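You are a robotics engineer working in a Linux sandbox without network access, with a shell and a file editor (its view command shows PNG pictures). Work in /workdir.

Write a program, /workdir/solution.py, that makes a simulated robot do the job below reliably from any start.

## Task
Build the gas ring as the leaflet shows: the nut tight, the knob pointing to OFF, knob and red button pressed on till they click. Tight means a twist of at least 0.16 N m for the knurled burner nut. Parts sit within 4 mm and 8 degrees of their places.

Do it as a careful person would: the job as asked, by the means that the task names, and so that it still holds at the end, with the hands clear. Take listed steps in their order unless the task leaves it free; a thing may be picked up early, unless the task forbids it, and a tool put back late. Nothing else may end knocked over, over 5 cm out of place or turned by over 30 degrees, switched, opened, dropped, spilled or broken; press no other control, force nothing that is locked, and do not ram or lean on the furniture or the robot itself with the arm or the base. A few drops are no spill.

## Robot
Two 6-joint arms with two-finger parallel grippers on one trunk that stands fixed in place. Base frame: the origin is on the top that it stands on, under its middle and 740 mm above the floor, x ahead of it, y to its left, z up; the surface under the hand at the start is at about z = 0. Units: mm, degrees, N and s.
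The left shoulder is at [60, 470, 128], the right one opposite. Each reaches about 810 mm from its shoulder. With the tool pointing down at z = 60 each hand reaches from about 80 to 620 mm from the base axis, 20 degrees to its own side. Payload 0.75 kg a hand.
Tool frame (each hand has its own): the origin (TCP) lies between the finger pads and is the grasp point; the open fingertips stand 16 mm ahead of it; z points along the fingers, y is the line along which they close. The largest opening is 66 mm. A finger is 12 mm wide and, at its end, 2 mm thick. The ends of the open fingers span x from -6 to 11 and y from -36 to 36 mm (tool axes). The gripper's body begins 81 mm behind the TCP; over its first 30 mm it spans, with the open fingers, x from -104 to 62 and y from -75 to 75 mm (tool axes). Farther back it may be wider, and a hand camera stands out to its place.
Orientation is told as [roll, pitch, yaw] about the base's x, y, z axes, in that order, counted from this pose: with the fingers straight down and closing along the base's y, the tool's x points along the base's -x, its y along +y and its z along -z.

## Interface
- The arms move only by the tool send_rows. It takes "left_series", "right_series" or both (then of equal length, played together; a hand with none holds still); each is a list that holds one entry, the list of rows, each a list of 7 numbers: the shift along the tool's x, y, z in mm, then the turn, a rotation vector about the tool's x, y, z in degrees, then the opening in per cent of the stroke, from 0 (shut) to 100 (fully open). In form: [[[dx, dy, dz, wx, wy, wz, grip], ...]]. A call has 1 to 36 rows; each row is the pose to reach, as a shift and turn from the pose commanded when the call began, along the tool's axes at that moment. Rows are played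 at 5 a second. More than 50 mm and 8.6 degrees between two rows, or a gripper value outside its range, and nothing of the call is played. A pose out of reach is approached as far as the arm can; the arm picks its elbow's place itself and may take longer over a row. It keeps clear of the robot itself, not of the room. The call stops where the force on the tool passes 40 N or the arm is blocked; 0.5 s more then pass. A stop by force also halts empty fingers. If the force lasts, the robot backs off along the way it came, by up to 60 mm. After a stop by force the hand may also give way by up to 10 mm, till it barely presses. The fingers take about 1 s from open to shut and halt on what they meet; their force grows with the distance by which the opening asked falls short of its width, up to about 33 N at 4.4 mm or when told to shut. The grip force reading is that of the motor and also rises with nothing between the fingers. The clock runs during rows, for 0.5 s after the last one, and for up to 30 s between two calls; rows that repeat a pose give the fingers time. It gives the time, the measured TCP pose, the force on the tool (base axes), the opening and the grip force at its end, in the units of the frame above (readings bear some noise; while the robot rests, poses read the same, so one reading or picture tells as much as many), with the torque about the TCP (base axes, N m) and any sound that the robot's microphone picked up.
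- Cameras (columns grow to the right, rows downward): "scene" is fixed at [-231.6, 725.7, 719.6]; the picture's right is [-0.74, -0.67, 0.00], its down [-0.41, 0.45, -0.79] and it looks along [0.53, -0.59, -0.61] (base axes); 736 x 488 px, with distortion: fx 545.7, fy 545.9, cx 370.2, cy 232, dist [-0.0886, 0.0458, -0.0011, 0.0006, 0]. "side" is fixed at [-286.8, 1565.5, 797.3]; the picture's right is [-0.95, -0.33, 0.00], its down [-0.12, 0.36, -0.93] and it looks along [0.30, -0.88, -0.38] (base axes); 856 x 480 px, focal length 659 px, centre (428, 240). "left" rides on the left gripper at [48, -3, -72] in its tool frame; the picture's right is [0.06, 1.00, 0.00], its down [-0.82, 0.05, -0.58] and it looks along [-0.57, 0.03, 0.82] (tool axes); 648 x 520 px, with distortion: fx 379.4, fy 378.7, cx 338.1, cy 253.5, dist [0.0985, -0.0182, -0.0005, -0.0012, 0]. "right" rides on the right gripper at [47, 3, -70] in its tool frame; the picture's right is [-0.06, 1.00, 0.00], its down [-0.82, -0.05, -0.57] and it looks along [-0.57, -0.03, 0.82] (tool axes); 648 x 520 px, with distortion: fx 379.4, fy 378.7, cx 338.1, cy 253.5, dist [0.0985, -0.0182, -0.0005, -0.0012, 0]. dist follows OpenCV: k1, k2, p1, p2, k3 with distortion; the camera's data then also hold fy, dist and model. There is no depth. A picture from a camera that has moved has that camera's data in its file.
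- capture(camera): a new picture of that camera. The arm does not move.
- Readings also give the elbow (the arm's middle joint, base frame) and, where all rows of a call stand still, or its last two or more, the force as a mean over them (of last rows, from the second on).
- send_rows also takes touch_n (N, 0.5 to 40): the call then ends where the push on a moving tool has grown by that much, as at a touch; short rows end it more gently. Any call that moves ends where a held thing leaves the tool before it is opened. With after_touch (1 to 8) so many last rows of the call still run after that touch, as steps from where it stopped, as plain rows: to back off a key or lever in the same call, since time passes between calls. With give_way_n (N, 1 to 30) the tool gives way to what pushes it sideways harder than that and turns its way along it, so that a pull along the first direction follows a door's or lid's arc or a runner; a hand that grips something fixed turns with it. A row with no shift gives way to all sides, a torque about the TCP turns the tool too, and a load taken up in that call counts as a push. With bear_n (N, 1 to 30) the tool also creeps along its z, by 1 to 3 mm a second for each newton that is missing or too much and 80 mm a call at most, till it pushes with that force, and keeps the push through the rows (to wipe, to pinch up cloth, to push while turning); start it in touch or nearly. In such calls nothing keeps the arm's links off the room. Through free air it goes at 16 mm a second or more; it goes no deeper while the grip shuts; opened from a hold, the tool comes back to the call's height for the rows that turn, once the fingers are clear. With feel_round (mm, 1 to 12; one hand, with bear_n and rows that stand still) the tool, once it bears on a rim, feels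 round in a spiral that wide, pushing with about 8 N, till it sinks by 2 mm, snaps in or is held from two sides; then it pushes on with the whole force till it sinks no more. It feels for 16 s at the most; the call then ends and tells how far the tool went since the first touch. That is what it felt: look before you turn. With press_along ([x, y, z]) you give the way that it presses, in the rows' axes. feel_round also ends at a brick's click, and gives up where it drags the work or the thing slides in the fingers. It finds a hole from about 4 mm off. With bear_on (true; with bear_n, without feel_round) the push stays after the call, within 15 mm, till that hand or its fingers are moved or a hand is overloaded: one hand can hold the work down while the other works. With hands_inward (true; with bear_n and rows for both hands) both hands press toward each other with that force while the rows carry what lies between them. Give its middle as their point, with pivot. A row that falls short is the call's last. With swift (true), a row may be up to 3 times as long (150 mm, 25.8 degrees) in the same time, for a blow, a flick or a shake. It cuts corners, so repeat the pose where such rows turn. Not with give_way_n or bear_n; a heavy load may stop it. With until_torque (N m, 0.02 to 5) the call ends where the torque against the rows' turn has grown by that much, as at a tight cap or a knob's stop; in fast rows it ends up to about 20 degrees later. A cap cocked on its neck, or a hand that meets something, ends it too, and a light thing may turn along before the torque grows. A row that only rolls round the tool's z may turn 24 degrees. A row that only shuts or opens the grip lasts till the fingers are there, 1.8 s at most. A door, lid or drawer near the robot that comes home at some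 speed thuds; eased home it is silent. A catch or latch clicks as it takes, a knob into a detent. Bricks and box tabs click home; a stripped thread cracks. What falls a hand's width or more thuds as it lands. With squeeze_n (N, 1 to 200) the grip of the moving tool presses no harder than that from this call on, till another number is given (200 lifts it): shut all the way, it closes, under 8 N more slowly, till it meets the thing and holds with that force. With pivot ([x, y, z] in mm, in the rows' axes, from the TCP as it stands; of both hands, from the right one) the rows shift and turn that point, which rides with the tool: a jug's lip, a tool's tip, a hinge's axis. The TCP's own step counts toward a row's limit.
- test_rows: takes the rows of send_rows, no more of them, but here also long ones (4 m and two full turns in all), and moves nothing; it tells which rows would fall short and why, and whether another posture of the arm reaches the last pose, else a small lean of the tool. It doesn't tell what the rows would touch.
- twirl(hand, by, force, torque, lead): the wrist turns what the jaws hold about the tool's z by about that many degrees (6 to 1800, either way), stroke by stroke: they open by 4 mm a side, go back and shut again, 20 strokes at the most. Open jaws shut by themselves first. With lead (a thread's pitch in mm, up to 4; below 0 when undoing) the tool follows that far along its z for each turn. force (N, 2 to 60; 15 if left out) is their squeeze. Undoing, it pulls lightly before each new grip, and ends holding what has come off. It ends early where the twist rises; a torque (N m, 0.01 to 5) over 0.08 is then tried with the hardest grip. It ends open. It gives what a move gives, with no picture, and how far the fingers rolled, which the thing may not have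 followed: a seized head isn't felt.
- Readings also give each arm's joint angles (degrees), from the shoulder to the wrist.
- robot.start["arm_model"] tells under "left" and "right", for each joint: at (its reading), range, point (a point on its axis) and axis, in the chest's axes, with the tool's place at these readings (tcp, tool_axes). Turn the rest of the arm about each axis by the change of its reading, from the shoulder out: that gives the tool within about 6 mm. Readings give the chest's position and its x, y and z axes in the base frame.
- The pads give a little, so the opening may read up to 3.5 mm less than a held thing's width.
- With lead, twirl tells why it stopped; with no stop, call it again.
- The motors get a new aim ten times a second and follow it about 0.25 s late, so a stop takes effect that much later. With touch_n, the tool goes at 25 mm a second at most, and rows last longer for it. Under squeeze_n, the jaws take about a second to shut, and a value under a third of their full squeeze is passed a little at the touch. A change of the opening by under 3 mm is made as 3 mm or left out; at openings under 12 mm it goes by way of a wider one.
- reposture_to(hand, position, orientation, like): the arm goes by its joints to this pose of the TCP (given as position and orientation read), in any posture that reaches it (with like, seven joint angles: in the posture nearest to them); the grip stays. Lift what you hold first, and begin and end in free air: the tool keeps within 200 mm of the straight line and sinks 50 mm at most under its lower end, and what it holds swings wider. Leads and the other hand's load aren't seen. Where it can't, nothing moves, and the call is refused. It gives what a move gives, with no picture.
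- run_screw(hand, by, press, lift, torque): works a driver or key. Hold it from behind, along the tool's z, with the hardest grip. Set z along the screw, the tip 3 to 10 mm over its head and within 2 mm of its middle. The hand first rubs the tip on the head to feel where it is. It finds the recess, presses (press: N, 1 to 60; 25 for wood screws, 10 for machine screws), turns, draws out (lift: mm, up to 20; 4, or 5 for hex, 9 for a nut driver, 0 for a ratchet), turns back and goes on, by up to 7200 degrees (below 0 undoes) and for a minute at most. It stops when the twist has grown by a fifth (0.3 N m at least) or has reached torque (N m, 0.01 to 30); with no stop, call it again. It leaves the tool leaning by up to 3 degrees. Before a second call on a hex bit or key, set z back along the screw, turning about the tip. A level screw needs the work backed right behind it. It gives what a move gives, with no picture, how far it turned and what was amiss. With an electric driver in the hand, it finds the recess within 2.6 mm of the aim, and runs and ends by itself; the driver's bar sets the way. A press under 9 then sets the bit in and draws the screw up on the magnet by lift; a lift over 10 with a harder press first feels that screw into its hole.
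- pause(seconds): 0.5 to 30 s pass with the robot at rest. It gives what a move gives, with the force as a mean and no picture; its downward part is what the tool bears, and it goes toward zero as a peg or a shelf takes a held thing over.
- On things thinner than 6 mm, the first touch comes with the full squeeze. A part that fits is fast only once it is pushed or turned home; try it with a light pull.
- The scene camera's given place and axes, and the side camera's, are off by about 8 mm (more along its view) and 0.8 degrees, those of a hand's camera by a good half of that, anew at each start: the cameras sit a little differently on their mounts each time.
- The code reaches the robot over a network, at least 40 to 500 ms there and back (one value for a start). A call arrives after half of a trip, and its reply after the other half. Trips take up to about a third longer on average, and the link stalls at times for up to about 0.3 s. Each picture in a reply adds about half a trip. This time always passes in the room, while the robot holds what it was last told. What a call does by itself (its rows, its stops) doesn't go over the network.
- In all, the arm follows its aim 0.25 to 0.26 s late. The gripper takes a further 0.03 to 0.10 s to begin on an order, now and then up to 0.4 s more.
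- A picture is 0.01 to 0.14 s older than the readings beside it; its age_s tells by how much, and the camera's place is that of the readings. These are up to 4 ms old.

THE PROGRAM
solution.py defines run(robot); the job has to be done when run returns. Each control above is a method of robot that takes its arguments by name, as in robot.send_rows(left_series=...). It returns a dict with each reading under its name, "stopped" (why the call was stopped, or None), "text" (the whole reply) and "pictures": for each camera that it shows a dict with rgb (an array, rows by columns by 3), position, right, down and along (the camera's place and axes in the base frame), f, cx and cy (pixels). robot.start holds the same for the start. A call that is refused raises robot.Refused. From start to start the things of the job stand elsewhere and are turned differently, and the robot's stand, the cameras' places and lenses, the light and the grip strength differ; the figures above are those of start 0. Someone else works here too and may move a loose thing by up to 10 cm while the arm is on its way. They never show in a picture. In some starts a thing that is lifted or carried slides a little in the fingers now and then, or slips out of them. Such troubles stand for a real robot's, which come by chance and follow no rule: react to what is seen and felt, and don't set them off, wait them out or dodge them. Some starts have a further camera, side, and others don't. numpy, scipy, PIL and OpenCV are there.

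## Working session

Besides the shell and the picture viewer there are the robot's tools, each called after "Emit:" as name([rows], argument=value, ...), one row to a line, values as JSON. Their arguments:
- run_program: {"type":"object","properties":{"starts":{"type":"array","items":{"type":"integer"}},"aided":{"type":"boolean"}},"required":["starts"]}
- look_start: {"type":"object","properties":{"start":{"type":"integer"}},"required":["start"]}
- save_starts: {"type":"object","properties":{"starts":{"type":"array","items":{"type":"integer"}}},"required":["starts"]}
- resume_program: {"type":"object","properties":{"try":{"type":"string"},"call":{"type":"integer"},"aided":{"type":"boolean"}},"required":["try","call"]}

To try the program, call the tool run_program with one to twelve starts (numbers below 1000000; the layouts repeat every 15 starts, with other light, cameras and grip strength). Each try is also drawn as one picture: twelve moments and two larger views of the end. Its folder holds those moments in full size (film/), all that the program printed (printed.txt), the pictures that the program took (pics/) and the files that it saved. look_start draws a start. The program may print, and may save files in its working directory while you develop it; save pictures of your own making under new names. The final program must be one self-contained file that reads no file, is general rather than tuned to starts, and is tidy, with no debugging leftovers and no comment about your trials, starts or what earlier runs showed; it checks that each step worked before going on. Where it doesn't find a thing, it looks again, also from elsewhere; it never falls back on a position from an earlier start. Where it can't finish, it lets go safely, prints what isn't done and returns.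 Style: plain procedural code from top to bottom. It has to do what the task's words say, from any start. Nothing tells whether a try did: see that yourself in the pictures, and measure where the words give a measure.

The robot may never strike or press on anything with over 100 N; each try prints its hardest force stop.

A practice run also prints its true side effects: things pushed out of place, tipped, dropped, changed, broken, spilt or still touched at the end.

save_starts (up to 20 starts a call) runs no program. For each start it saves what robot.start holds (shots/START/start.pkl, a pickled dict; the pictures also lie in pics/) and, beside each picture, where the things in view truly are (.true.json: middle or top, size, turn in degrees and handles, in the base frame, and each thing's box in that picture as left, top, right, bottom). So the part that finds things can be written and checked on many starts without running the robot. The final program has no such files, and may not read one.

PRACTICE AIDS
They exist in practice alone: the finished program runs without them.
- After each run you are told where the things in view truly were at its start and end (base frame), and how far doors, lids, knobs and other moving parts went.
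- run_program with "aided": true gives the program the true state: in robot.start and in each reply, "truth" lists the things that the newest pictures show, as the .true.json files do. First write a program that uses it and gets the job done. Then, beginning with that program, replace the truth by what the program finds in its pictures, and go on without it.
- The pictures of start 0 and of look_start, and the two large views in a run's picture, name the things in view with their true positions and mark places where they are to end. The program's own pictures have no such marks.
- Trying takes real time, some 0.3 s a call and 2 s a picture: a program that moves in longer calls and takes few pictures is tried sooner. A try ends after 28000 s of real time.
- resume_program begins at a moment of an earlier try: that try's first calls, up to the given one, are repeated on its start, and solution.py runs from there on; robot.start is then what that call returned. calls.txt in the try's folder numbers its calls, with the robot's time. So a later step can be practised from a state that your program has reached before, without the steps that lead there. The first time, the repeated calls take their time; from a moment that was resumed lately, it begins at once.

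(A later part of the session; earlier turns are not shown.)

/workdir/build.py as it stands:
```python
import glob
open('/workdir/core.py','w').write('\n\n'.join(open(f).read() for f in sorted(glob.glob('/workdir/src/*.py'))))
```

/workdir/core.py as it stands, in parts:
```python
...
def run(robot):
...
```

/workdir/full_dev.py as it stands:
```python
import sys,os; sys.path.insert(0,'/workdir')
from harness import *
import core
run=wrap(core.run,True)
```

```bash
cd /workdir && cat src/6_survey.py src/7_parts.py
```

```text
# ---------------------------------------------------------------- calibration and survey

GRID = np.stack(np.meshgrid(np.arange(-150, 700, 3.0), np.arange(-680, 680, 3.0), indexing="ij"), -1)
SIGHT_LINE = pose((48, 0, -72)) @ pitch(-18)  # from the hand camera past the fingertips, in the tool's axes
ARM_SPREAD = [2.5, 1.2, 1.2, 4, 2.5, 4] + [4, 4, 8, 0.5, 0.5, 0.5]  # joint offsets, then the camera's seat
CALIBRATION_SPREAD = np.array(ARM_SPREAD * 2 + [1e4] * 6)
STAND_VIEWS = [(0, 300, -10, 22), (0, 280, 45, 25), (-110, 230, 60, 18), (-120, 190, 0, 18), (-80, 240, -60, 18),
               (0, 280, -50, 22), (0, 290, 0, 48)]  # (x on the stand, distance, bearing, slant)
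TABLE_VIEWS = [(330, 200, 390, 0, 15), (450, 370, 400, 0, 15), (250, 430, 400, 0, 10), (110, 310, 390, 20, 8),
               (150, 170, 380, 0, 12)]  # (x, y on the hand's own side, distance, bearing, slant)


def viewpoint(hand, target, distance, turn=0.0, slant=18.0):
    """The tool pose whose camera looks at the target from a distance, slanted away from the shoulder."""
    facing = yaw(bearing(target - SHOULDER[hand]) + turn, target) @ pitch(-slant) @ FINGERS_DOWN
    return facing @ rise(-distance) @ inv(SIGHT_LINE)


def view(hand, target, distance, turn=0.0, slant=18.0):
    """Takes a picture of the target from the nearest viewpoint that can be reached, or returns None."""
    choices = itertools.product((0, 10, 20, -10, 30), (0, 25, -25, 50, -50), (0, -30, 40))
    for more_slant, more_turn, farther in sorted(choices, key=lambda c: norm(np.array(c) / (10, 25, 30))):
        T = viewpoint(hand, np.array(target, float), distance + farther, turn + more_turn, slant + more_slant)
        if joint_room(hand, T) > 0 and clearance(T, job.arms[hand].opening, obstacles()) > 15 and travel(hand, T):
            return look(hand)
    return None


def top_view(shots, colour, height):
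    """A map over GRID of how surely the level plane at that height has the colour; NaN where no shot sees it."""
    points = np.concatenate([GRID, np.full(GRID.shape[:2] + (1,), height)], -1).reshape(-1, 3)
    total, weights = np.zeros(len(points)), np.zeros(len(points))
    for shot in shots:
        local = apply(inv(camera_of(shot)), points)
        seen = in_picture(shot, local)
        column, row = np.round(project(shot.lens, local[seen])).astype(int).T
        weight = (300 / norm(local[seen], axis=1)) ** 4 * (1 if colour == "blue" else clearness(shot, points[seen]))
        total[seen] += weight * likeness(shot, colour)[row, column]
        weights[seen] += weight
    return np.where(weights > 0.005, total / (weights + 1e-9), np.nan).reshape(GRID.shape[:2])


def patches(mask, join=1):
    """The connected patches of a mask over GRID as arrays of points, largest first."""
    count, labels = cv2.connectedComponents(cv2.dilate(np.uint8(mask), np.ones((join, join), np.uint8)))
    return sorted((GRID[mask & (labels == k)] for k in range(1, count)), key=len, reverse=True)


def sight_stand(shot, guesses):
    """The stand's pose in the camera's axes, searched around the guesses, or None."""
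    T = max((slide_to_colours([shot], STAND, guess, 70) for guess in guesses), key=lambda found: found[1])[0]
    to_camera = inv(camera_of(shot))
    best = (0.55, None)
    for turn in (0, 4, -4):
        def place(x):
            return to_camera @ nudge(T @ yaw(turn), x, (0, 0, 50))
        x, agreement = fit([(shot, STAND, place, ())], [15, 15, 15, 5, 5, 5], (24, 16, 12, 8, 8, 5, 4, 3, 3))
        if agreement[0, 0] > best[0] and agreement[0, 1] > 150:
            best = (agreement[0, 0], place(x))
        if best[0] > 0.72:
            break
    return best[1]


def find_stand(hand):
    """Looks over the table until the stand is found. Returns the shot and the stand's pose in its camera's axes."""
    for x, y, turn in [(290, 30, 0), (290, 30, 30), (300, 200, 0), (420, 50, 0), (170, 50, 0), (300, -120, 0)]:
        shot = view(hand, (x, side_of(hand) * y, 60), 380, side_of(hand) * turn, 25)
        blue = patches(top_view([shot], "blue", 60) > 0.5, 3) if shot else []
        if blue and len(blue[0]) > 500:
            centre = np.r_[cv2.minEnclosingCircle(np.float32(blue[0]))[0], MAT_TOP]
            M = sight_stand(shot, [yaw(angle, centre) for angle in range(0, 360, 10)])
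            if M is not None:
                return shot, M
    raise Setback("the stand was not found")


def adopt(x):
    """Takes x as the calibration: both arms' errors, then the places of the stand and the mat."""
    for arm, errors in zip(job.arms.values(), x[:24].reshape(2, 12)):
        arm.offsets, arm.mount = errors[:6], arm.given_mount @ pose(errors[6:9], errors[9:])
    job.stand, job.mat = (yaw(angle, (px, py, MAT_TOP)) for px, py, angle in x[24:].reshape(2, 3))
    job.calibration = x


def calibrate_roughly(sightings):
    """Makes the calibration agree with the stand's poses as the cameras saw them, but for quarter turns."""
    sightings = [(shot, nearest_turn(M, inv(camera_of(shot)) @ job.stand, 90)) for shot, M in sightings]

    def misses(x):
        adopt(x)
        steps = [step_between(M @ rise(150), inv(camera_of(shot)) @ job.stand @ rise(150)) for shot, M in sightings]
        return np.r_[np.ravel(np.array(steps) / (0.7, 0.7, 0.7, 0.2, 0.2, 0.2)), x / CALIBRATION_SPREAD]
    adopt(least_squares(misses, job.calibration, loss="soft_l1", f_scale=2, max_nfev=12,
                        x_scale=np.minimum(CALIBRATION_SPREAD, 5)).x)


def face_stand(shots):
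    """But for its valve box, the stand looks alike from four sides; this takes the quarter turn that fits best."""
    def agreement(angle):
        matches = [match_edges(shot, STAND, inv(camera_of(shot)) @ job.stand @ yaw(angle), 4) for shot in shots]
        return np.concatenate([edges.found & (np.abs(edges.offsets) < 1.5) for edges in matches]).mean()
    note('face', np.array([agreement(a) for a in range(0, 360, 90)]))
    adopt(job.calibration + np.eye(30)[26] * max(range(0, 360, 90), key=agreement))


def calibrate_finely(shots):
    """Makes the calibration agree with the edges of the stand, the mat and the fingers in all shots."""
    green = np.concatenate([patch for patch in patches(top_view(shots, "mat", MAT_TOP) > 0.6) if len(patch) > 300])
    middle, size, angle = cv2.minAreaRect(np.float32(green))
    x = np.r_[job.calibration[:27], middle, (angle + (0 if size[0] < size[1] else 90) + 90) % 180 - 90]
    adopt(x)

    def placing(shot, name):
        def place(step):
            adopt(x + step)
            return inv(camera_of(shot)) @ getattr(job, name) if name else inv(job.arms[shot.hand].mount)
        return place

    terms = [(shot, STAND, placing(shot, "stand"), ()) for shot in shots]
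    terms += [(shot, MAT, placing(shot, "mat"), [(STAND, inv(camera_of(shot)) @ job.stand)]) for shot in shots]
    for hand in HANDS:
        for shot in [shot for shot in shots if shot.hand == hand][:3]:
            bare = SimpleNamespace(**{**vars(shot), "blocked": np.zeros_like(shot.blocked)})
            terms.append((bare, shape(*finger_solids(shot.width)), placing(shot, None), ()))
    step, agreement = fit(terms, CALIBRATION_SPREAD, (20, 10, 6, 4, 3, 2))
    adopt(x + step)
    note('calibration', pooled(agreement[:len(shots)]), np.sort([a for a, n in agreement[:len(shots)] if n > 150])[:4])
    if sum(share < 0.4 for share, count in agreement[:len(shots)] if count > 150) > 2:
        raise Setback("the pictures of the stand do not agree")


def survey(hand, aside=0):
    """Pictures of the hand's own half of the table."""
    shots = [view(hand, (x, side_of(hand) * y, 10), distance, side_of(hand) * (turn + aside), slant + abs(aside) / 3)
             for x, y, distance, turn, slant in TABLE_VIEWS]
    return [shot for shot in shots if shot]


def calibrate():
    """Finds the errors of the arms' readings and of the cameras' seats, and where the stand and the mat are."""
    sightings, shots = [], []
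    for hand in HANDS:
        sightings.append(find_stand(hand))
        if len(sightings) == 1:
            first = camera_of(sightings[0][0]) @ sightings[0][1]
            adopt(np.r_[np.zeros(24), first[:2, 3], bearing(first[:3, 0]), np.zeros(3)])
        calibrate_roughly(sightings)
        for along, distance, turn, slant in STAND_VIEWS:
            shot = view(hand, apply(job.stand, (along, 0, 45)), distance, side_of(hand) * turn, slant)
            M = sight_stand(shot, [job.stand]) if shot else None
            if M is not None:
                sightings.append((shot, M))
                calibrate_roughly(sightings)
        if sum(shot.hand == hand for shot, _ in sightings) < 4:
            raise Setback(f"the {hand} camera could not be calibrated")
        face_stand([shot for shot, _ in sightings])
        shots += survey(hand)
    shots += [shot for shot, _ in sightings]
    calibrate_finely(shots)
    return shots
# ---------------------------------------------------------------- finding the parts

UPRIGHT, INVERTED, LYING = np.eye(4), pitch(180), pitch(90)
ON_ITS_SIDES = [pose(turn=(90, 0, 0)), pose(turn=(-90, 0, 0))]


def grasps(centre, spins, width, gap, tilts, beyond=(5, 2.5), ahead=3.0, cost=0.0, firm=True):
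    """Ways to hold a part about a centre: the fingers close across `width`, along the part's y turned by a spin, and
    are tilted about that line; their tips reach `beyond` the centre. Shallow grasps cost more, and only firm ones
    serve for putting the part in."""
    return [SimpleNamespace(pose=yaw(spin, centre) @ pitch(tilt) @ FINGERS_DOWN @ pose((-ahead, 0, reach - 16)), firm=firm,
                            width=width, opening=min(width + 2 * gap, STROKE), cost=cost + (beyond[0] - reach) / 3)
            for spin in spins for tilt in tilts for reach in beyond]


ALL_ROUND, FROM_BELOW = range(-180, 180, 10), range(75, 290, 15)

# radii: the part's ring seen from above; symmetry: the turn after which it looks the same, 0 for any; rests: how it
# may lie; seats: its places on the stand or the cross; entry and stop: how high over its seat it meets the mouth, and
# where it stops unless it is screwed or pressed; steepest: the tilt of the hand allowed there.
DRIP_RING = SimpleNamespace(
    name="drip ring", mesh=RING, colours=["steel"], radii=(60, 106), symmetry=0, rests=[UPRIGHT, INVERTED],
    grasps=grasps((61.6, 0, 12), (90, 270), 3, 8, (-10, 0, 10), (6, 4)) + grasps((76.5, 0, 5), (90, 270), 33, 8, [180]),
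    seats=[rise(49)], entry=23, stop=0, steepest=12)
BURNER_CROSS = SimpleNamespace(
    name="cross", mesh=CROSS, colours=["rust"], radii=(0, 40), symmetry=90, rests=[UPRIGHT, INVERTED],
    grasps=grasps((0, 0, 10), [45], 52, 7, (-10, -5, 0, 5, 10, 170, 180, 190), (6, 4)),
    seats=[rise(36)], entry=17, stop=0, steepest=12)
BURNER_NUT = SimpleNamespace(
    name="nut", mesh=NUT, colours=["brass"], radii=(0, 14), symmetry=0, rests=[UPRIGHT, LYING, INVERTED],
    grasps=grasps((0, 0, 9), [0], 28.4, 7, ALL_ROUND, (6, 4, 2), 0),
    seats=[rise(56)], entry=14, stop=6, steepest=22)
BURNER_HEAD = SimpleNamespace(
    name="head", mesh=HEAD, colours=["grey", "black"], radii=(0, 16), symmetry=0, rests=[UPRIGHT, LYING, INVERTED],
    grasps=grasps((0, 0, 21), [0], 30.6, 5, ALL_ROUND),
    seats=[pose(38 * heading(angle) + (0, 0, 8)) for angle in range(0, 360, 90)], entry=12, stop=0, steepest=25)
PAN_SUPPORT = SimpleNamespace(
    name="support", mesh=SUPPORT, colours=["black"], radii=(0, 11), symmetry=360,
    rests=[UPRIGHT, pitch(-28), *ON_ITS_SIDES],
    grasps=(grasps((-2, 0, 35), (0, 180), 8.6, 8, range(-45, 50, 5), (7, 4))
            + grasps((-45, 0, 38), (0, 180), 8.6, 8, range(-40, 50, 10), [6], cost=4, firm=False)
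            + grasps((0, 0, 10), (90, 270), 19.8, 7, FROM_BELOW, (3, 1.5))),
    seats=[yaw(angle) @ pose((123.3, 0, 58.6)) for angle in SOCKET_ANGLES], entry=21.4, stop=0, steepest=46)
GAS_KNOB = SimpleNamespace(
    name="knob", mesh=KNOB, colours=["white"], radii=(0, 16), symmetry=360, rests=[UPRIGHT, *ON_ITS_SIDES, INVERTED],
    grasps=(grasps((0, 0, 20), (0, 180), 11.4, 8, range(-30, 35, 5), (5, 3))
            + grasps((0, 0, 7), range(0, 360, 20), 30.3, 6, range(-30, 35, 10), [3], cost=2)
            + grasps((0, 0, 6), range(0, 360, 15), 30.3, 6, FROM_BELOW, [4])),
    seats=[pose((*KNOB_SPINDLE, 37.1))], entry=9, stop=4, steepest=32)
RED_BUTTON = SimpleNamespace(
    name="button", mesh=BUTTON, colours=["red"], radii=(0, 10), symmetry=0, rests=[UPRIGHT, LYING, INVERTED],
    grasps=grasps((0, 0, 11), [0], 18.3, 7, ALL_ROUND, (6, 3)) + grasps((0, 0, 5), [0], 18.3, 7, FROM_BELOW, (4, 2)),
    seats=[pose((*BUTTON_SPINDLE, 37.1))], entry=9, stop=4, steepest=32)
KINDS = [DRIP_RING, BURNER_CROSS, BURNER_NUT, BURNER_HEAD, PAN_SUPPORT, GAS_KNOB, RED_BUTTON]  # in the leaflet's order
PRESSED = (GAS_KNOB, RED_BUTTON)
RESTING = [5, 5, 2, 4, 4, 8]  # how far a part's pose may be from a first guess


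def set_down(mesh, turned, place):
    """The mesh, turned so, resting on the mat or the table with its centre over the place."""
    T = pose(np.r_[place[:2], 0] - apply(turned, mesh.centre)) @ turned
    return rise(-above_ground(apply(T, mesh.cloud)).min()) @ T


def resting_ways(kind, place):
    """The ways in which a part may lie at a place, as (rest, lean, turn) with the turn being the whole one."""
    leans = [np.eye(4)]
    outside = off_the_mat(np.r_[place[:2], 0])
    for axis in (0, 1):
        if abs(outside[axis]) < kind.radii[1] + 8 and outside[1 - axis] < 10:
            outward = job.mat[:3, axis] * np.sign((np.r_[place[:2], 0] - job.mat[:3, 3]) @ job.mat[:3, axis])
            steepest = np.degrees(np.arctan2(MAT_TOP, 0.8 * kind.radii[1]))
            leans += [pose(turn=np.cross((0, 0, 1), outward) * steepest * share) for share in (0.55, 1)]
    for number, rest in enumerate(kind.rests):
        period = kind.symmetry if abs(rest[2, 2]) > 0.9 else 360
        for lean in leans if number == 0 else leans[:1]:
            yield [lean @ yaw(angle) @ rest for angle in np.arange(0, max(period, 1), 12)]


def screens_for(shot, but, base=None):
    """The things of known pose that may hide a part, or the base that it sits on, in a shot."""
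    things = [(STAND, job.stand), (MAT_FITTINGS, job.mat)]
    things += [(part.kind.mesh, part.pose) for part in job.parts if (part.seat is not None or part.held) and part is not but]
    beside = other(shot.hand)
    if norm(tool(beside)[:3, 3] - home(beside)[:3, 3]) > 40:
        things.append((fingers(round(job.arms[beside].width, 1)), tool(beside)))
    return [(mesh, inv(camera_of(shot)) @ T) for mesh, T in things if mesh is not base]


def fit_part(kind, shots, T, spread, but=None):
    """Fits a part near T to the shots. Tells its pose, the share of its edges that agree, and how its colours match."""
    mesh = kind.mesh
    terms = [(shot, mesh, lambda x, M=inv(camera_of(shot)): M @ nudge(T, x, mesh.centre), screens_for(shot, but))
             for shot in shots]
    x, agreement = fit_near_or_far(terms, spread)
    T = nudge(T, x, mesh.centre)
    matches = [match_colours(shot, mesh, T, 0) for shot in shots]
    votes, contrast = np.mean([(match.votes, match.contrast) for match in matches], axis=0)
    return SimpleNamespace(kind=kind, pose=T, agreement=pooled(agreement), votes=votes, contrast=contrast,
                           score=pooled(agreement) + contrast)


def measure(kind, shots, place, span, known=None):
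    """The best pose of a part of this kind near a place, among all the ways it may lie, or None."""
    finds = [fit_part(kind, shots, known.pose, RESTING, known)] if known else []
    for turns in resting_ways(kind, place):
        tries = [slide_to_colours(shots, kind.mesh, set_down(kind.mesh, turned, place), span) for turned in turns]
        for T, votes in sorted(tries, key=lambda found: -found[1])[:3]:
            if votes > 0.7 * max([found.votes for found in finds], default=0):
                finds.append(fit_part(kind, shots, T, RESTING, known))
    most = max([1.0] + [found.votes for found in finds])

    def merit(found):
        afloat = abs(above_ground(apply(found.pose, kind.mesh.cloud)).min())
        return found.votes / most + found.agreement + 0.05 * (found.pose[2, 2] > 0.8) - np.clip(afloat - 4, 0, 6) / 20

    best = max(finds, key=merit, default=None)
    return best if best and best.agreement > 0.4 and best.score > 0.9 else None


def best_shots(shots, point, count=3):
    """The shots that show a point and its surroundings best."""
    around = np.array([point + radius * heading(angle) for angle in range(0, 360, 45) for radius in (8, 18)])
    clear = np.array([clearness(shot, around) for shot in shots])
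    merits = clear.mean(1) ** 3 * (clear.min(1) > 0) / [norm(camera_of(shot)[:3, 3] - point) ** 2 for shot in shots]
    return [shots[k] for k in np.argsort(-merits)[:count] if merits[k] > merits.max() / 6]


def likely_places(kind, shots, height):
    """Places where the shots show something of the kind's colour and size at that height, best first."""
    colour = np.nan_to_num(np.fmax.reduce([top_view(shots, name, height) for name in kind.colours]))
    ground = np.nan_to_num(top_view(shots, "mat", height) + top_view(shots, "wood", height))
    inner, outer = kind.radii
    distance = 3 * norm(np.indices((81, 81)) - 40, axis=0)
    on, around = (distance >= inner) & (distance <= outer), (distance > outer + 3) & (distance < outer + 14)
    response = cv2.filter2D(colour, -1, on / on.sum()) - 0.4 * cv2.filter2D(colour + 1 - ground, -1, around / around.sum())
    peaks = (response == cv2.dilate(response, np.ones((9, 9), np.uint8))) & (response > 0.08) & job.table
    return [np.r_[place, height] for place in GRID[peaks][np.argsort(-response[peaks])]]


def core_of(part):
    """Points inside a part."""
    return apply(part.pose, 0.8 * part.kind.mesh.cloud[::5] + 0.2 * part.kind.mesh.centre)


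def distance_to(points, parts, stand=True):
    """How near the points come to one of these parts, or to the stand."""
    clouds = [apply(job.stand, STAND.cloud)] * stand + [apply(part.pose, part.kind.mesh.cloud) for part in parts]
    return cKDTree(points).query(np.concatenate([np.zeros((0, 3)), *clouds]), distance_upper_bound=50)[0].min(initial=50)


def middle_of(part):
    return apply(part.pose, part.kind.mesh.centre)


def on_table(point):
    cell = np.round((point[:2] - GRID[0, 0]) / 3).astype(int)
    return (cell >= 0).all() and (cell < job.table.shape).all() and job.table[tuple(cell)]


def find_all(shots, kinds, known):
    """The parts of these kinds that the shots show on the table besides the known ones, the plainest first."""
    finds, apart = [], []
    for kind in kinds:
        heights = {round(0.8 * np.ptp(apply(rest, kind.mesh.vertices)[:, 2]) / 10) * 10 + 4 for rest in kind.rests}
        for place in [place for height in heights for place in likely_places(kind, shots, height)[:5 + 4 * len(kind.seats)]]:
            seeing = best_shots(shots, place)
            if seeing and distance_to(place[None], known + [found for found in finds if found.score > 1.3]) > 12:
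                finds += filter(None, [measure(kind, seeing, place, 45 if kind is PAN_SUPPORT else 15)])
    for found in sorted(finds, key=lambda found: -found.score):
        if on_table(middle_of(found)) and distance_to(core_of(found), known + apart) > 4:
            apart.append(found)
    return [SimpleNamespace(kind=found.kind, pose=found.pose, held=False, seat=None, clicked=False, refused=[], found=found)
            for found in apart]


def missing(kind):
    return sum(part.kind is kind for part in job.parts) < len(kind.seats)


def take_stock(shots):
    """Adds the parts that the shots show to those that are known."""
    for part in find_all(shots, list(filter(missing, KINDS)), job.parts):
        if missing(part.kind):
            job.parts.append(part)


def map_table(shots):
    """Marks the free table top and enters the leaflet, the wall and the mat's holders as obstacles."""
    ground = np.nan_to_num(top_view(shots, "wood", 0)) + np.nan_to_num(top_view(shots, "mat", MAT_TOP))
    top = np.concatenate([patch for patch in patches(ground > 0.5) if len(patch) > 1000])
    near, far = np.percentile(top[:, 0], [0.2, 99.8])
    job.table = (GRID[..., 0] > near) & (GRID[..., 0] < far)
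    for x, y, radius in [(0, 0, 55)] + [(x, y, 108) for x, y, _ in SHOULDER.values()]:
        job.table &= norm(GRID - (x, y), axis=2) > radius
    job.scenery = [shape(block("other", far, far + 1, -700, 700, 0, 400)).cloud[::40],
                   apply(job.mat, np.r_[MAT_FITTINGS.cloud, MAT_BORDER])]
    behind = job.table & (off_the_mat(np.dstack([GRID, ground]))[..., 0] > 0) & (GRID[..., 0] > job.mat[0, 3])
    paper = patches(behind & (np.fmax(top_view(shots, "white", 0), top_view(shots, "steel", 0)) > 0.5) & (ground < 0.3))
    if paper and len(paper[0]) > 1500:
        foot = np.percentile(paper[0][:, 0], 0.5)
        sides = np.percentile(paper[0][paper[0][:, 0] < foot + 25, 1], [0, 100])
        job.scenery.append(shape(block("other", 0, 1, *sides, 0, 330, pitch(35, (foot, 0, 0)))).cloud[::8])
        job.table &= ~((GRID[..., 0] > foot) & (np.abs(GRID[..., 1] - sides.mean()) < np.ptp(sides) / 2 + 10))
```

```bash
cd /workdir && cat src/8_planning.py src/9_handling.py
```

```text
# ---------------------------------------------------------------- choosing how to move a part

BACK_OFF = 65  # how far the hand stays back from a grasp to look at the part
ROUNDABOUT = 100  # the cost of a grasp from which the part has to be put down and taken anew
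ATTITUDES = np.array([yaw(a) @ pitch(b) @ yaw(c) for a in range(0, 360, 20) for b in range(10, 180, 20)
                      for c in range(0, 360, 20)])


def tilt_of(T):
    """How far a tool pose, or a stack of them, leans from pointing down."""
    return np.degrees(np.arccos(np.clip(-T[..., 2, 2], -1, 1)))


def turns_of(kind, T):
    """The poses in which a part looks as it does in T."""
    return np.array([T @ yaw(angle) for angle in range(0, 360, kind.symmetry or 10)])


def base_of(kind):
    """The mesh and the pose of what a part of this kind sits on."""
    if kind is BURNER_HEAD:
        return CROSS, next(part.pose for part in job.parts if part.kind is BURNER_CROSS)
    return STAND, job.stand


def strain(hand, tools):
    """What it costs the arm to work at each of these tool poses; infinite where it cannot."""
    room = np.min([joint_room(hand, T) for T in (tools, tools @ rise(-BACK_OFF), rise(55) @ tools)], axis=0)
    stretch = np.maximum(60 - joints_for(hand, tools)[..., 2], 0)
    return np.where(room > 0, (tilt_of(tools) / 25) ** 2 + (np.maximum(25 - room, 0) / 12) ** 2 + (stretch / 7) ** 2, np.inf)


def crowding(T, opening, cloud, room=clearance):
    """What it costs that the hand has little room on its way in to T; infinite where it has none."""
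    gap = 5
    for back in (0, 25, BACK_OFF):
        gap = min(gap, room(T @ rise(-back), opening, cloud) - back / 8)
        if gap < -0.5:
            return np.inf
    return ((5 - gap) / 3) ** 2


def holds(hand, part, T, choice, steepest=60):
    """The ways, cheapest first, in which a hand can hold a part that lies as T with one of the grasps in `choice`."""
    poses, cloud, found = turns_of(part.kind, T), obstacles(part), []
    distance = norm(cloud - apply(T, part.kind.mesh.centre), axis=1)
    near = distance < part.kind.radii[1] + 70
    cloud = np.r_[cloud[near], cloud[~near & (distance < 400)][::7]]
    for grasp in choice:
        tools = poses @ grasp.pose
        costs = strain(hand, tools) + grasp.cost
        found += [SimpleNamespace(hand=hand, grasp=grasp, pose=poses[k],
                                  cost=costs[k] + crowding(tools[k], grasp.opening, cloud))
                  for k in np.nonzero(np.isfinite(costs) & (tilt_of(tools) < steepest))[0]]
    return sorted((hold for hold in found if np.isfinite(hold.cost)), key=lambda hold: hold.cost)


def placings(hand, part, goal, choice, slack=0):
    """The holds with which a hand can put a part in at the goal."""
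    return holds(hand, part, goal, [grasp for grasp in choice if grasp.firm], part.kind.steepest + slack)


def one_per_grasp(found):
    """The cheapest of these holds for each grasp, cheapest first."""
    return sorted({id(hold.grasp): hold for hold in found[::-1]}.values(), key=lambda hold: hold.cost)


def workable(hold, refused):
    """Whether the hand can get to a hold and lift the part without meeting the robot's own body. `refused` gathers
    the tool poses that have come to nothing, so that the like are not tried again."""
    hand, T = hold.hand, hold.pose @ hold.grasp.pose
    if any(hand == known and norm(step_between(T, P)) < 14 for known, P in refused):
        return False
    if (min(norm(T[:2, 3] - axis[:2]) for axis in (*SHOULDER.values(), np.zeros(2))) > 220
            or accepted(hand, [*swing(hand, tool(hand), T @ rise(-BACK_OFF), 220), T, rise(-6) @ T, rise(55) @ T])):
        return True
    refused.append((hand, T))
    return False


def second_grasp(kind, first, leaves):
    """The cheapest grasp among the holds in `leaves` that a hand can take while the other has the first grasp, with
    its cost; the grasp is None if there is none."""
    giver, best = hand_cloud(first.pose, first.width), (ROUNDABOUT, None)
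    turns = turns_of(kind, np.eye(4))[::1 if kind.symmetry else 3]
    options = [(leave, T) for leave in one_per_grasp(leaves) for T in turns @ leave.grasp.pose
               if T[:3, 2] @ first.pose[:3, 2] < 0.4]
    for leave, T in options[:120]:
        cost = leave.cost
        if cost < best[0]:
            cost += 3 * crowding(T, leave.grasp.opening + 3, giver, gap_to)
        if cost < best[0]:
            cost += 3 * crowding(first.pose, first.opening, hand_cloud(T, leave.grasp.width), gap_to)
        if cost < best[0]:
            best = (cost, SimpleNamespace(**{**vars(leave.grasp), "pose": T}))
    return best


def meeting_pose(giver, first, second):
    """A pose in free air at which one hand can offer a part with the first grasp and the other take it, or None."""
    cloud, best = obstacles()[::3], (np.inf, None)
    for height, y, x in itertools.product((140, 180, 220, 260), (230, 120, 0, -120, -230), (240, 330)):
        poses = pose((x, y * side_of(giver), height)) @ ATTITUDES
        costs = strain(giver, poses @ first.pose) + strain(other(giver), poses @ second.pose) + (height - y / 4) / 40
        for k in np.argsort(costs)[:8]:
            if costs[k] < best[0] and all(clearance(poses[k] @ grasp.pose @ rise(-back), STROKE, cloud) > 25
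                                          for grasp in (first, second) for back in (0, BACK_OFF)):
                best = (costs[k], poses[k])
    return best[1]


def first_hold(part, goal):
    """How to pick a part up so that it can be put at the goal: by the same hand, else by the other one, else at all."""
    kind, refused = part.kind, list(part.refused)
    takes = {hand: holds(hand, part, part.pose, kind.grasps) for hand in HANDS}
    leaves = {hand: placings(hand, part, goal, kind.grasps) for hand in HANDS}
    rest = {(leave.hand, id(leave.grasp)): leave.cost for hand in HANDS for leave in one_per_grasp(leaves[hand])}
    for most in (20, np.inf):
        options = [(take.cost + rest.get((hand, id(take.grasp)), ROUNDABOUT), take) for hand in HANDS for take in takes[hand]]
        for cost, take in sorted(options, key=lambda option: option[0]):
            if cost < most and workable(take, refused):
                note('plan', most, take.hand, cost, tilt_of(take.pose @ take.grasp.pose))
                return take
        for take in one_per_grasp(takes["left"])[:100] + one_per_grasp(takes["right"])[:100]:
            key = (take.hand, id(take.grasp))
            rest[key] = min(rest.get(key, np.inf), 10 + second_grasp(kind, take.grasp, leaves[other(take.hand)])[0])
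    part.refused = []
    raise Setback(f"there is no way to take the {kind.name} as it lies")
# ---------------------------------------------------------------- taking and placing

HOVER = 30  # how high over the mouth of its seat a part arrives
PADS = (3, 0, 10)  # where the fingers press, in the tool's axes
SLIDING = [3, 0.6, 3, 1, 6, 0.8]  # how far a part may shift and turn in the fingers, in the tool's axes
SLIPS = [(0, 0, along, 0, turn) for along, turn in [(0, 12), (0, -12), (6, 0), (0, 26), (0, -26), (6, 15), (6, -15)]]


def watch(hand, target, avoid):
    """Takes a hand to where its camera sees the target from the side of the other hand's fingers, clear of that hand
    and of the tool pose to avoid. Returns whether it got there."""
    closing = tool(other(hand))[:3, 1]
    cloud = np.r_[obstacles()[::3], arm_cloud(other(hand)), hand_cloud(avoid, STROKE)]
    options = []
    for distance, turn, slant in itertools.product((210, 250, 290), range(-90, 91, 15), (45, 55, 65)):
        T = viewpoint(hand, target, distance, turn, slant)
        aside = np.degrees(np.arccos(abs((T @ SIGHT_LINE)[:3, 2] @ closing)))
        room = joint_room(hand, T)
        if room > 3 and clearance(T, STROKE, cloud) > 25:
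            options.append(((aside / 35) ** 2 + distance / 100 + (turn / 70) ** 2 + (max(20 - room, 0) / 12) ** 2, T))
    return any(go(hand, T) for _, T in sorted(options, key=lambda option: option[0])[:4])


def squared(seating, grasp):
    """A part's pose in the tool's axes once the fingers have centred it and pressed it square."""
    slide = step_between(pose(PADS), seating @ grasp.pose @ pose(PADS))
    return nudge(pose(PADS), slide * (1, 0, 1, 0, 1, 0)) @ inv(grasp.pose @ pose(PADS))


def sight(part, hands, spread, seat=None):
    """Fits a part, and what it is to sit on, to new pictures; the first hand is the one that handles it and the spread
    is along its tool's axes. Updates the part's pose. Returns how well it fits, with the pose of its seat."""
    kind, shots, T = part.kind, [look(hand) for hand in hands], tool(hands[0])
    local = squared(inv(T) @ part.pose, job.arms[hands[0]].grasp) if part.held else inv(T) @ part.pose
    pivot = apply(inv(local), PADS) if part.held else kind.mesh.centre
    base_mesh, base = base_of(kind)
    spread = [*spread, 1, 1, 1, 0.3, 0.3, 0.3, 2, 2, 1, 0.2, 0.2, 1.5]  # the part, the second camera, the base

    def to_camera(shot, x):
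        return inv(camera_of(shot) if shot is shots[0] else nudge(camera_of(shot), x[6:12]))

    def part_at(x):
        return T @ nudge(local, x[:6], pivot)

    def base_at(x):
        return nudge(base, x[12:], seat[:3, 3])

    terms = [(shot, kind.mesh, lambda x, shot=shot: to_camera(shot, x) @ part_at(x), screens_for(shot, part)) for shot in shots]
    x, agreement = fit_near_or_far(terms, spread, other_starts=SLIPS * part.held)
    if seat is not None:
        terms += [(shot, base_mesh, lambda x, shot=shot: to_camera(shot, x) @ base_at(x),
                   [(kind.mesh, place(x)), *screens_for(shot, part, base_mesh)]) for shot, _, place, _ in terms]
        x, agreement = fit_near_or_far(terms, spread, x)
    for (shot, mesh, place, screens), each in zip(terms, agreement): note(None, shot=shot, mesh=mesh, M=place(x), screens=screens, tag=f'{kind.name} {each}', base=mesh is base_mesh)
    part.pose = part_at(x)
    if part.held:
        job.arms[hands[0]].seating = inv(T) @ part.pose
    seen = SimpleNamespace(agreement=pooled(agreement[:len(shots)]))
    if seat is not None:
        seen.goal = nearest_turn(base_at(x) @ seat, part.pose, kind.symmetry)
        seen.base_agreement = pooled(agreement[len(shots):])
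        seen.miss = step_between(seen.goal, part.pose)
        if seen.base_agreement > 0.5:
            follow_base(base_mesh, base, base_at(x))
    note('sight', [s.n for s in shots], x[:6], x[6:9], x[12:] if seat is not None else '', agreement[:, 0], agreement[:, 1].astype(int), 'miss', getattr(seen, 'miss', ''))
    tell(part)
    return seen


def follow_base(mesh, known, seen):
    """Takes note of where the stand or the cross was seen; what sits on it has moved along."""
    change = yaw(bearing(seen[:3, 0]), np.r_[seen[:2, 3], known[2, 3]]) @ inv(yaw(bearing(known[:3, 0]), known[:3, 3]))
    for part in job.parts:
        if part.seat is not None and (mesh is STAND or part.kind in (BURNER_CROSS, BURNER_HEAD)):
            part.pose = change @ part.pose
    if mesh is STAND:
        job.stand = change @ job.stand


def close_on(part, hand, grasp, expected, spread):
    """From its place back from the grasp, the hand looks at the part, goes in and shuts on it."""
    arm, kind = job.arms[hand], part.kind
    for back in (22, 0):
        shot = look(hand)
        found = fit_part(kind, [shot], expected, spread, but=part)
        note('before grip', step_between(expected, found.pose), found.agreement, found.contrast, shot=shot, mesh=kind.mesh, M=inv(camera_of(shot)) @ found.pose)
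        if found.agreement < 0.35 or found.contrast < 0.1:
            move(hand, expected @ grasp.pose @ rise(-BACK_OFF), 10)
            raise Setback(f"the {kind.name} is not where it was")
        expected = found.pose
        T = expected @ grasp.pose
        move(hand, T @ rise(-back - 4), 6, grasp.opening, free=back > 0)
        arrived = settle(hand, T @ rise(-back), 1.5 if back else 1.0)
    width = grip(hand, 0, squeeze_n=200) if arrived else STROKE
    note('grip', width, step_between(T, tool(hand)))
    if abs(width - grasp.width + 0.4) > min(3.5, 0.5 * grasp.width):
        withdraw(hand, grasp.opening)
        raise Setback(f"the fingers have not closed on the {kind.name}")
    return squared(inv(tool(hand)) @ expected, grasp)


def take_over(hand, part, grasp, seating):
    arm = job.arms[hand]
    arm.load, arm.grasp, arm.seating, part.held = part, grasp, seating, True


def present_grasp(hand):
    """The grasp as it is now that the part has settled in the fingers."""
    arm = job.arms[hand]
    return SimpleNamespace(**{**vars(arm.grasp), "pose": inv(arm.seating)})


def withdraw(hand, opening):
    """Opens the fingers and backs away along them."""
    grip(hand, opening)
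    T = tool(hand)
    move(hand, T @ rise(-25), 6, free=False)
    move(hand, T @ rise(-BACK_OFF), 15)
    grip(hand, STROKE)


def let_go(hand):
    arm = job.arms[hand]
    arm.load.held, arm.load = False, None
    withdraw(hand, arm.grasp.opening)


def pick(part, hold):
    """Takes the part and lifts it. Returns the hand."""
    hand, T = hold.hand, hold.pose @ hold.grasp.pose
    part.refused.append((hand, T))
    if not travel(hand, T @ rise(-BACK_OFF)):
        raise Setback(f"the {hand} hand cannot get to the {part.kind.name}")
    take_over(hand, part, hold.grasp, close_on(part, hand, hold.grasp, hold.pose, [3, 3, 1.5, 1, 1, 2]))
    part.refused, part.clicked = [], False
    in_holder = part.kind is PAN_SUPPORT and part.pose[2, 2] > 0.95
    move(hand, pose(part.pose[:3, 2] * 25 if in_holder else (0, 0, 10)) @ tool(hand), 5, free=False)
    move(hand, rise(30 if in_holder else 40) @ tool(hand), 10)
    return hand


def pass_over(giver, goal):
    """Passes the held part to the other hand, which takes it so that it can put it at the goal."""
    part, taker = job.arms[giver].load, other(giver)
    kind, first = part.kind, present_grasp(giver)
    leaves = placings(taker, part, goal, kind.grasps)
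    second = second_grasp(kind, first, leaves)[1]
    T = meeting_pose(giver, first, second) if second else None
    if T is None or not travel(giver, T @ first.pose) or not go(taker, part.pose @ second.pose @ rise(-BACK_OFF - 40)):
        set_aside(giver)
        raise Setback(f"the {kind.name} cannot be passed to the {taker} hand")
    sight(part, (giver, taker), SLIDING)
    second = second_grasp(kind, present_grasp(giver), leaves)[1] or second
    if not go(taker, part.pose @ second.pose @ rise(-BACK_OFF)):
        raise Setback(f"the {taker} hand cannot get to the {kind.name}")
    seating = close_on(part, taker, second, part.pose, [2, 2, 1.5, 1, 1, 1])
    job.arms[giver].load = None
    take_over(taker, part, second, seating)
    withdraw(giver, first.opening)


def carry(hand, seat):
    """Brings the held part over its seat, in the other hand if need be. Returns the hand that holds it there."""
    part = job.arms[hand].load
    kind = part.kind
    goal = base_of(kind)[1] @ seat
    for _ in range(3):
        for leave in placings(hand, part, goal, [present_grasp(hand)], 6)[:3]:
            if travel(hand, rise(kind.entry + HOVER) @ leave.pose @ leave.grasp.pose):
                return hand
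        pass_over(hand, goal)
        hand = other(hand)
    raise Setback(f"the {kind.name} cannot be brought to its place")


def descend(hand, kind, goal, spiral):
    """Lowers the tool toward the goal. If the part stops at the mouth of its seat, it aims anew, then feels round."""
    def height():
        return step_between(goal, tool(hand))[2]

    for _ in range(3):
        if not arrive_from_above(hand, rise(kind.entry + 2.5) @ goal, 0.4):
            raise Setback(f"the {kind.name} cannot be lined up with its place")
        where(hand, goal, 'over')
        move(hand, rise(max(kind.entry - 7, kind.stop - 1)) @ goal, 3, free=False)
        where(hand, goal, 'mouth')
        if height() < kind.entry - 2.5 or norm(step_between(goal, tool(hand))[:2]) < 0.9:
            break
    if height() > kind.entry - 2.5:
        bear_down(hand, 6, feel_round=spiral)
        where(hand, goal, 'felt')
    if norm(step_between(goal, tool(hand))[:2]) < 5 and height() < kind.entry - 2:
        if height() > kind.stop + 1:
            move(hand, rise(kind.stop - 1 - height()) @ tool(hand), 3, free=False)
            where(hand, goal, 'down')
        if height() > kind.stop + 3:
            bear_down(hand, 6, 8)
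            where(hand, goal, 'borne')


def insert(hand, seat):
    """Lowers the held part into its seat, watched by both cameras, until it is seen to be in. Returns the hands that
    watch it."""
    arm, part = job.arms[hand], job.arms[hand].load
    kind = part.kind
    mouth = (rise(kind.entry + 12) @ base_of(kind)[1] @ seat)[:3, 3]
    hands = (hand, other(hand)) if watch(other(hand), mouth, rise(-kind.entry - HOVER) @ tool(hand)) else (hand,)

    def aim():
        seen = sight(part, hands, SLIDING, seat)
        if seen.agreement < 0.4 or seen.base_agreement < 0.42:
            raise Setback(f"the {kind.name} or its place cannot be made out")
        if norm(seen.miss[3:]) > 10 and not placings(hand, part, seen.goal, [present_grasp(hand)], 6):
            raise Setback(f"the {kind.name} has turned in the fingers")
        return seen.goal @ inv(arm.seating)

    for attempt in range(4):
        move(hand, rise(kind.entry + 11) @ aim(), 6)
        descend(hand, kind, aim(), 3 + attempt)
        seen = sight(part, hands, SLIDING, seat)
        if seen.miss[2] < min(kind.stop + 4, kind.entry - 2) and norm(seen.miss[:2]) < 7:
            return hands
        move(hand, rise(max(kind.entry + 14 - seen.miss[2], 10)) @ tool(hand), 5, free=False)
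    raise Setback(f"the {kind.name} does not go in")


def press_home(hand, clicks):
    """Presses the held part on until more than so many clicks have been heard."""
    for force in (18, 25, 30, 30):
        if job.clicks == clicks:
            bear_down(hand, force, 12)
            note('pressed', force, job.clicks - clicks, job.arms[hand].force)
    return job.clicks > clicks


def tighten(nut):
    """Runs the nut down its stud stroke by stroke with a light grip, then twists it tight with a hard one."""
    def grasp_at(hand, angle):
        T = yaw(0, nut.pose[:3, 3]) @ rise(21) @ FINGERS_DOWN
        return T @ yaw(angle + job.arms[hand].offsets[5] - joints_for(hand, T)[5])

    hand = max(HANDS, key=lambda hand: joint_room(hand, grasp_at(hand, 0)))
    if not travel(hand, grasp_at(hand, -150) @ rise(-BACK_OFF)):
        raise Setback("no hand can get to the nut")
    snug, tight = False, 0
    for stroke in range(18):
        begin = -40 if snug else -150
        roll(hand, begin)
        shot = look(hand)
        nut.pose = fit_part(BURNER_NUT, [shot], nut.pose, [1.5, 1.5, 2, 0.3, 0.3, 0.1], but=nut).pose
        note('nut', (inv(job.stand) @ nut.pose)[:3, 3], shot=shot, mesh=NUT, M=inv(camera_of(shot)) @ nut.pose)
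        tell(nut)
        if stroke == 0:
            move(hand, grasp_at(hand, begin) @ rise(-4), 6, 42)
        settle(hand, grasp_at(hand, begin), 0.7)
        if abs(grip(hand, 0, squeeze_n=200 if snug else 12) - 28) > 3.5:
            break
        if snug:
            snug = not roll(hand, begin + 50, 3, until_torque=0.22)
            if snug:
                roll(hand, job.arms[hand].command[5] + 20, 3)
                tight += 1
        else:
            move(hand, rise(-1.5) @ tool(hand), free=False)
            snug = not roll(hand, 150, until_torque=0.1)
        note('stroke', snug, tight, job.arms[hand].joints[5])
        grip(hand, 42, squeeze_n=200)
        if tight == 2:
            break
    withdraw(hand, 42)
    if tight < 2 or sight(nut, [hand], [2, 2, 2, 1, 1, 0.1], *BURNER_NUT.seats).miss[2] > 3:
        raise Setback("the nut has not come tight")


def set_aside(hand):
    """Puts the held part down on a free spot of the table, if possible in a way in which it stays."""
    part, grasp = job.arms[hand].load, present_grasp(hand)
    kind, tree = part.kind, cKDTree(obstacles()[:, :2])
    spots = GRID[::10, ::10][job.table[::10, ::10]]
    spots = spots[tree.query(spots)[0] > norm(kind.mesh.vertices - kind.mesh.centre, axis=1).max() + 20]
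    spots = spots[np.argsort(norm(spots - (290, 260 * side_of(hand)), axis=1))]
    move(hand, rise(40) @ tool(hand), 6, free=False)
    rests = [*kind.rests[kind is PAN_SUPPORT:], pose(turn=turn_of(part.pose))]
    ways = (hold for spot in spots[:24:4] for rest in rests for hold in sorted(
        (hold for angle in range(0, 360, 45) for hold in holds(hand, part, set_down(kind.mesh, yaw(angle) @ rest, spot), [grasp])),
        key=lambda hold: hold.cost)[:1])
    for hold in itertools.islice(ways, 6):
        if travel(hand, rise(40) @ hold.pose @ grasp.pose):
            move(hand, hold.pose @ grasp.pose, 4, free=False)
            return let_go(hand)
    raise Unfinished(f"there is no room to put the {kind.name} down")
```

```bash
cd /workdir && cat src/a_run.py
```

```text
# ---------------------------------------------------------------- the job

ATTEMPTS = 8  # for each part


def begin(robot):
    vars(job).clear()
    job.robot, job.stand, job.mat = robot, None, None
    job.parts, job.scenery, job.clicks = [], [], 0
    job.arms = {hand: SimpleNamespace(offsets=np.zeros(6), sag=np.zeros(6), play=PLAY, adrift=False, opening=STROKE,
                                      mount=None, tones=[], load=None) for hand in HANDS}
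    take_readings(robot.start)
    for hand, arm in job.arms.items():
        arm.command = arm.joints
        look(hand)


def views_of(centre, distance, turns):
    """Pictures of a point from these sides, by the nearer empty hand if it can take them."""
    shots = []
    for hand, turn in itertools.product(sorted(HANDS, key=lambda hand: norm(centre - SHOULDER[hand])), turns):
        if len(shots) < len(turns) and not job.arms[hand].load and (shot := view(hand, centre, distance, turn, 30)):
            shots.append(shot)
    return shots


def inspect(part):
    """Measures a loose part from near by. Returns whether it is there."""
    centre = middle_of(part)
    shots = views_of(centre, 200 + 1.2 * part.kind.radii[1], (35, -35))
    found = measure(part.kind, shots, centre, 30, part) if shots else None
    if found:
        part.pose = found.pose
        for s in shots: note('inspect', part.kind.name, found.pose[:3, 3], 180 - tilt_of(found.pose), found.agreement, found.contrast, shot=s, mesh=part.kind.mesh, M=inv(camera_of(s)) @ found.pose)
        tell(part)
    for s in shots * (not found): note('not found', part.kind.name, centre, shot=s)
    return bool(found)


def inspect_stand():
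    """Measures the stand anew, in case it has been moved."""
    known, finds = job.stand, []
    shots = views_of(apply(known, (-40, 0, 45)), 310, (30, -30))
    guesses = (slide_to_colours(shots, STAND, known @ yaw(angle), 100)[0] for angle in (0, 12, -12, 24, -24, 36, -36))
    for T in itertools.chain([known], guesses) if shots else []:
        follow_base(STAND, job.stand, T)
        x, agreement = fit_near_or_far([(shot, STAND, lambda x, M=inv(camera_of(shot)): M @ nudge(job.stand, x),
                                         screens_for(shot, None, STAND)) for shot in shots], [8, 8, 1, 0.3, 0.3, 5])
        finds.append((pooled(agreement), nudge(job.stand, x)))
        note('stand', pooled(agreement), step_between(known, finds[-1][1]))
        if pooled(agreement) > 0.62:
            break
    follow_base(STAND, job.stand, max([(0.5, known), *finds], key=lambda found: found[0])[1])


def searches(place):
    """Ever wider series of pictures in which to look for a part, beginning around its last place if it had one."""
    if place is not None:
        yield views_of(np.r_[place[:2], 20], 330, (45, 0, -45))
    for aside in (0, 40, -40):
        yield survey("left", aside) + survey("right", aside)


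def seek(kind):
    """A loose part of this kind, newly measured; if none is known, or it is gone, it is searched for."""
    last = next((part for part in job.parts if part.kind is kind and part.seat is None), None)
    if last and inspect(last):
        return last
    job.parts = [part for part in job.parts if part is not last]
    for shots in searches(middle_of(last) if last else None):
        known = [part for part in job.parts if part.kind is kind or part.seat is not None]
        for s in shots: note(None, shot=s, tag='search')
        for found in find_all(shots, [kind], known)[:3] if shots else []:
            if inspect(found) and distance_to(core_of(found), known, stand=False) > 3:
                job.parts = [found] + [part for part in job.parts if distance_to(core_of(found), [part], stand=False) > 3]
                return found
    raise Unfinished(f"no loose {kind.name} was found")


def sits(kind, miss):
    """Whether a part that is so far from its place sits in it; the nut has yet to be run down."""
    return norm(miss[:2]) < 4 and -4 < miss[2] < 3.5 + kind.stop * (kind is BURNER_NUT) and norm(miss[3:]) < 8


def put_in(part, hand, seat):
    """Puts the held part in its seat, lets go and makes sure that it sits."""
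    kind, hand = part.kind, carry(hand, seat)
    clicks = job.clicks
    hands = insert(hand, seat)
    if kind in PRESSED and not press_home(hand, clicks):
        raise Setback(f"the {kind.name} has not clicked")
    part.clicked = kind in PRESSED
    let_go(hand)
    goal = nearest_turn(base_of(kind)[1] @ seat, part.pose, kind.symmetry)
    part.pose = rise(kind.stop * (kind is BURNER_NUT)) @ goal
    seen = sight(part, hands, [3] * 6, seat)
    if seen.agreement < 0.45 or not sits(kind, seen.miss):
        raise Setback(f"the {kind.name} is not seen to sit in its place")


def install(kind, seat):
    """Fills a seat, going on from wherever an earlier attempt has left the part."""
    hand = next((hand for hand in HANDS if job.arms[hand].load), None)
    part = job.arms[hand].load if hand else seek(kind)
    goal = nearest_turn(base_of(kind)[1] @ seat, part.pose, kind.symmetry)
    if hand or not sits(kind, step_between(goal, part.pose)) or kind in PRESSED and not part.clicked:
        put_in(part, hand or pick(part, first_hold(part, goal)), seat)
    if kind is BURNER_NUT:
        tighten(part)
    part.seat = seat


def free_hands(keep=False):
    """Backs the hands out of what they were doing; a held part is put down unless it is to be kept."""
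    for hand, arm in job.arms.items():
        if arm.load:
            move(hand, rise(40) @ tool(hand), 6, free=False)
        elif arm.opening < STROKE:
            withdraw(hand, arm.width)
        if arm.load and not keep:
            set_aside(hand)


def fill(kind, seat):
    for attempt in range(ATTEMPTS):
        try:
            free_hands(keep=attempt % 3 > 0)
            if attempt > 0:
                inspect_stand()
            return install(kind, seat)
        except Setback as trouble:
            print(f"Setback: {trouble}.")
    raise Unfinished(f"the {kind.name} could not be fitted")


def empty_seats():
    return [(kind, seat) for kind in KINDS for seat in kind.seats if not any(part.seat is seat for part in job.parts)]


def assemble():
    for kind, seat in empty_seats():
        fill(kind, seat)
        checkpoint(str(13 - len(empty_seats())))


def review():
    """Looks at the parts that lie open on the stand; one that has left its seat counts as loose again."""
    shots = [shot for hand in HANDS for turn in (25, -25) if (shot := view(hand, apply(job.stand, (-40, 0, 60)), 300, turn, 25))]
    for part in [part for part in job.parts if part.seat is not None and part.kind in KINDS[3:]]:
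        def in_place(T):
            return sits(part.kind, step_between(nearest_turn(base_of(part.kind)[1] @ part.seat, T, part.kind.symmetry), T))
        seeing = best_shots(shots, middle_of(part))
        found = fit_part(part.kind, seeing, part.pose, [2, 2, 1, 1.5, 1.5, 3], part) if seeing else None
        note('review', part.kind.name, *([found.agreement, step_between(part.pose, found.pose)] if found else []))
        if not (found and found.agreement > 0.55 and in_place(found.pose)) and not (inspect(part) and in_place(part.pose)):
            part.seat, part.clicked = None, False


def prepare():
    """Calibrates the cameras, maps the table and finds the parts."""
    for _ in range(3):
        try:
            shots = calibrate()
            map_table(shots)
            return take_stock(shots)
        except Setback as trouble:
            print(f"Setback: {trouble}.")
    raise Unfinished("the stand could not be measured")


def stand_back():
    """Leaves both hands empty, open and clear of the work."""
    for _ in range(3):
        try:
            free_hands()
            return all([go_home(hand) for hand in HANDS])
        except (Setback, Unfinished, job.robot.Refused) as trouble:
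            print(f"Setback: {trouble}.")
    return False


def run(robot):
    begin(robot)
    try:
        prepare()
        checkpoint('0')
        assemble()
        review()
        assemble()
    except (Setback, Unfinished, robot.Refused) as trouble:
        print(f"Stopped: {trouble}.")
    if not stand_back():
        print("Not done: the hands could not be taken back.")
    undone = [kind.name for kind, _ in empty_seats()]
    print(f"Not done: {', '.join(undone)}." if undone else "The gas ring is built.")
```

```bash
cd /workdir && export OMP_NUM_THREADS=1 && python build.py && cp full_dev.py solution.py && cat > final.py <<'EOF'
"dev only: writes the self-contained program"
import re,subprocess,ast,sys
subprocess.run(['python','/workdir/build.py'])
out=[]
for l in open('/workdir/core.py').read().split('\n'):
    s=l.strip()
    if re.match(r'(note|where|tell|checkpoint)\(',s) or re.match(r'for .*: note\(',s): continue
    out.append(l.replace(', found=found)',')'))
t='\n'.join(out)
assert not re.search(r'\b(note|tell|checkpoint)\(|(?<!np\.)\bwhere\(',t)
tree=ast.parse(t)
names=[n.id for n in ast.walk(tree) if isinstance(n,ast.Name) and isinstance(n.ctx,ast.Load)]
for n in tree.body:
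    d=[n.name] if isinstance(n,(ast.FunctionDef,ast.ClassDef)) else [x.id for tt in n.targets for x in ast.walk(tt) if isinstance(x,ast.Name)] if isinstance(n,ast.Assign) else [a.asname or a.name for a in n.names] if isinstance(n,(ast.Import,ast.ImportFrom)) else []
    for k in d:
        if k not in names and k!='run': print('unused',k)
for f in ast.walk(tree):
    if isinstance(f,ast.FunctionDef):
        st={n.id for n in ast.walk(f) if isinstance(n,ast.Name) and isinstance(n.ctx,ast.Store)}|{a.arg for a in f.args.args}
        ld={n.id for n in ast.walk(f) if isinstance(n,ast.Name) and isinstance(n.ctx,ast.Load)}
        for k in st-ld-{'_'}: print('unused local',f.name,k)
open(sys.argv[1] if len(sys.argv)>1 else '/workdir/solution.py','w').write(t)
print(len(out),'lines; longest',max(map(len,out)))
EOF
python final.py /tmp/sol.py
```

```text
unused angle_between
unused local close_on arm
1864 lines; longest 131
```

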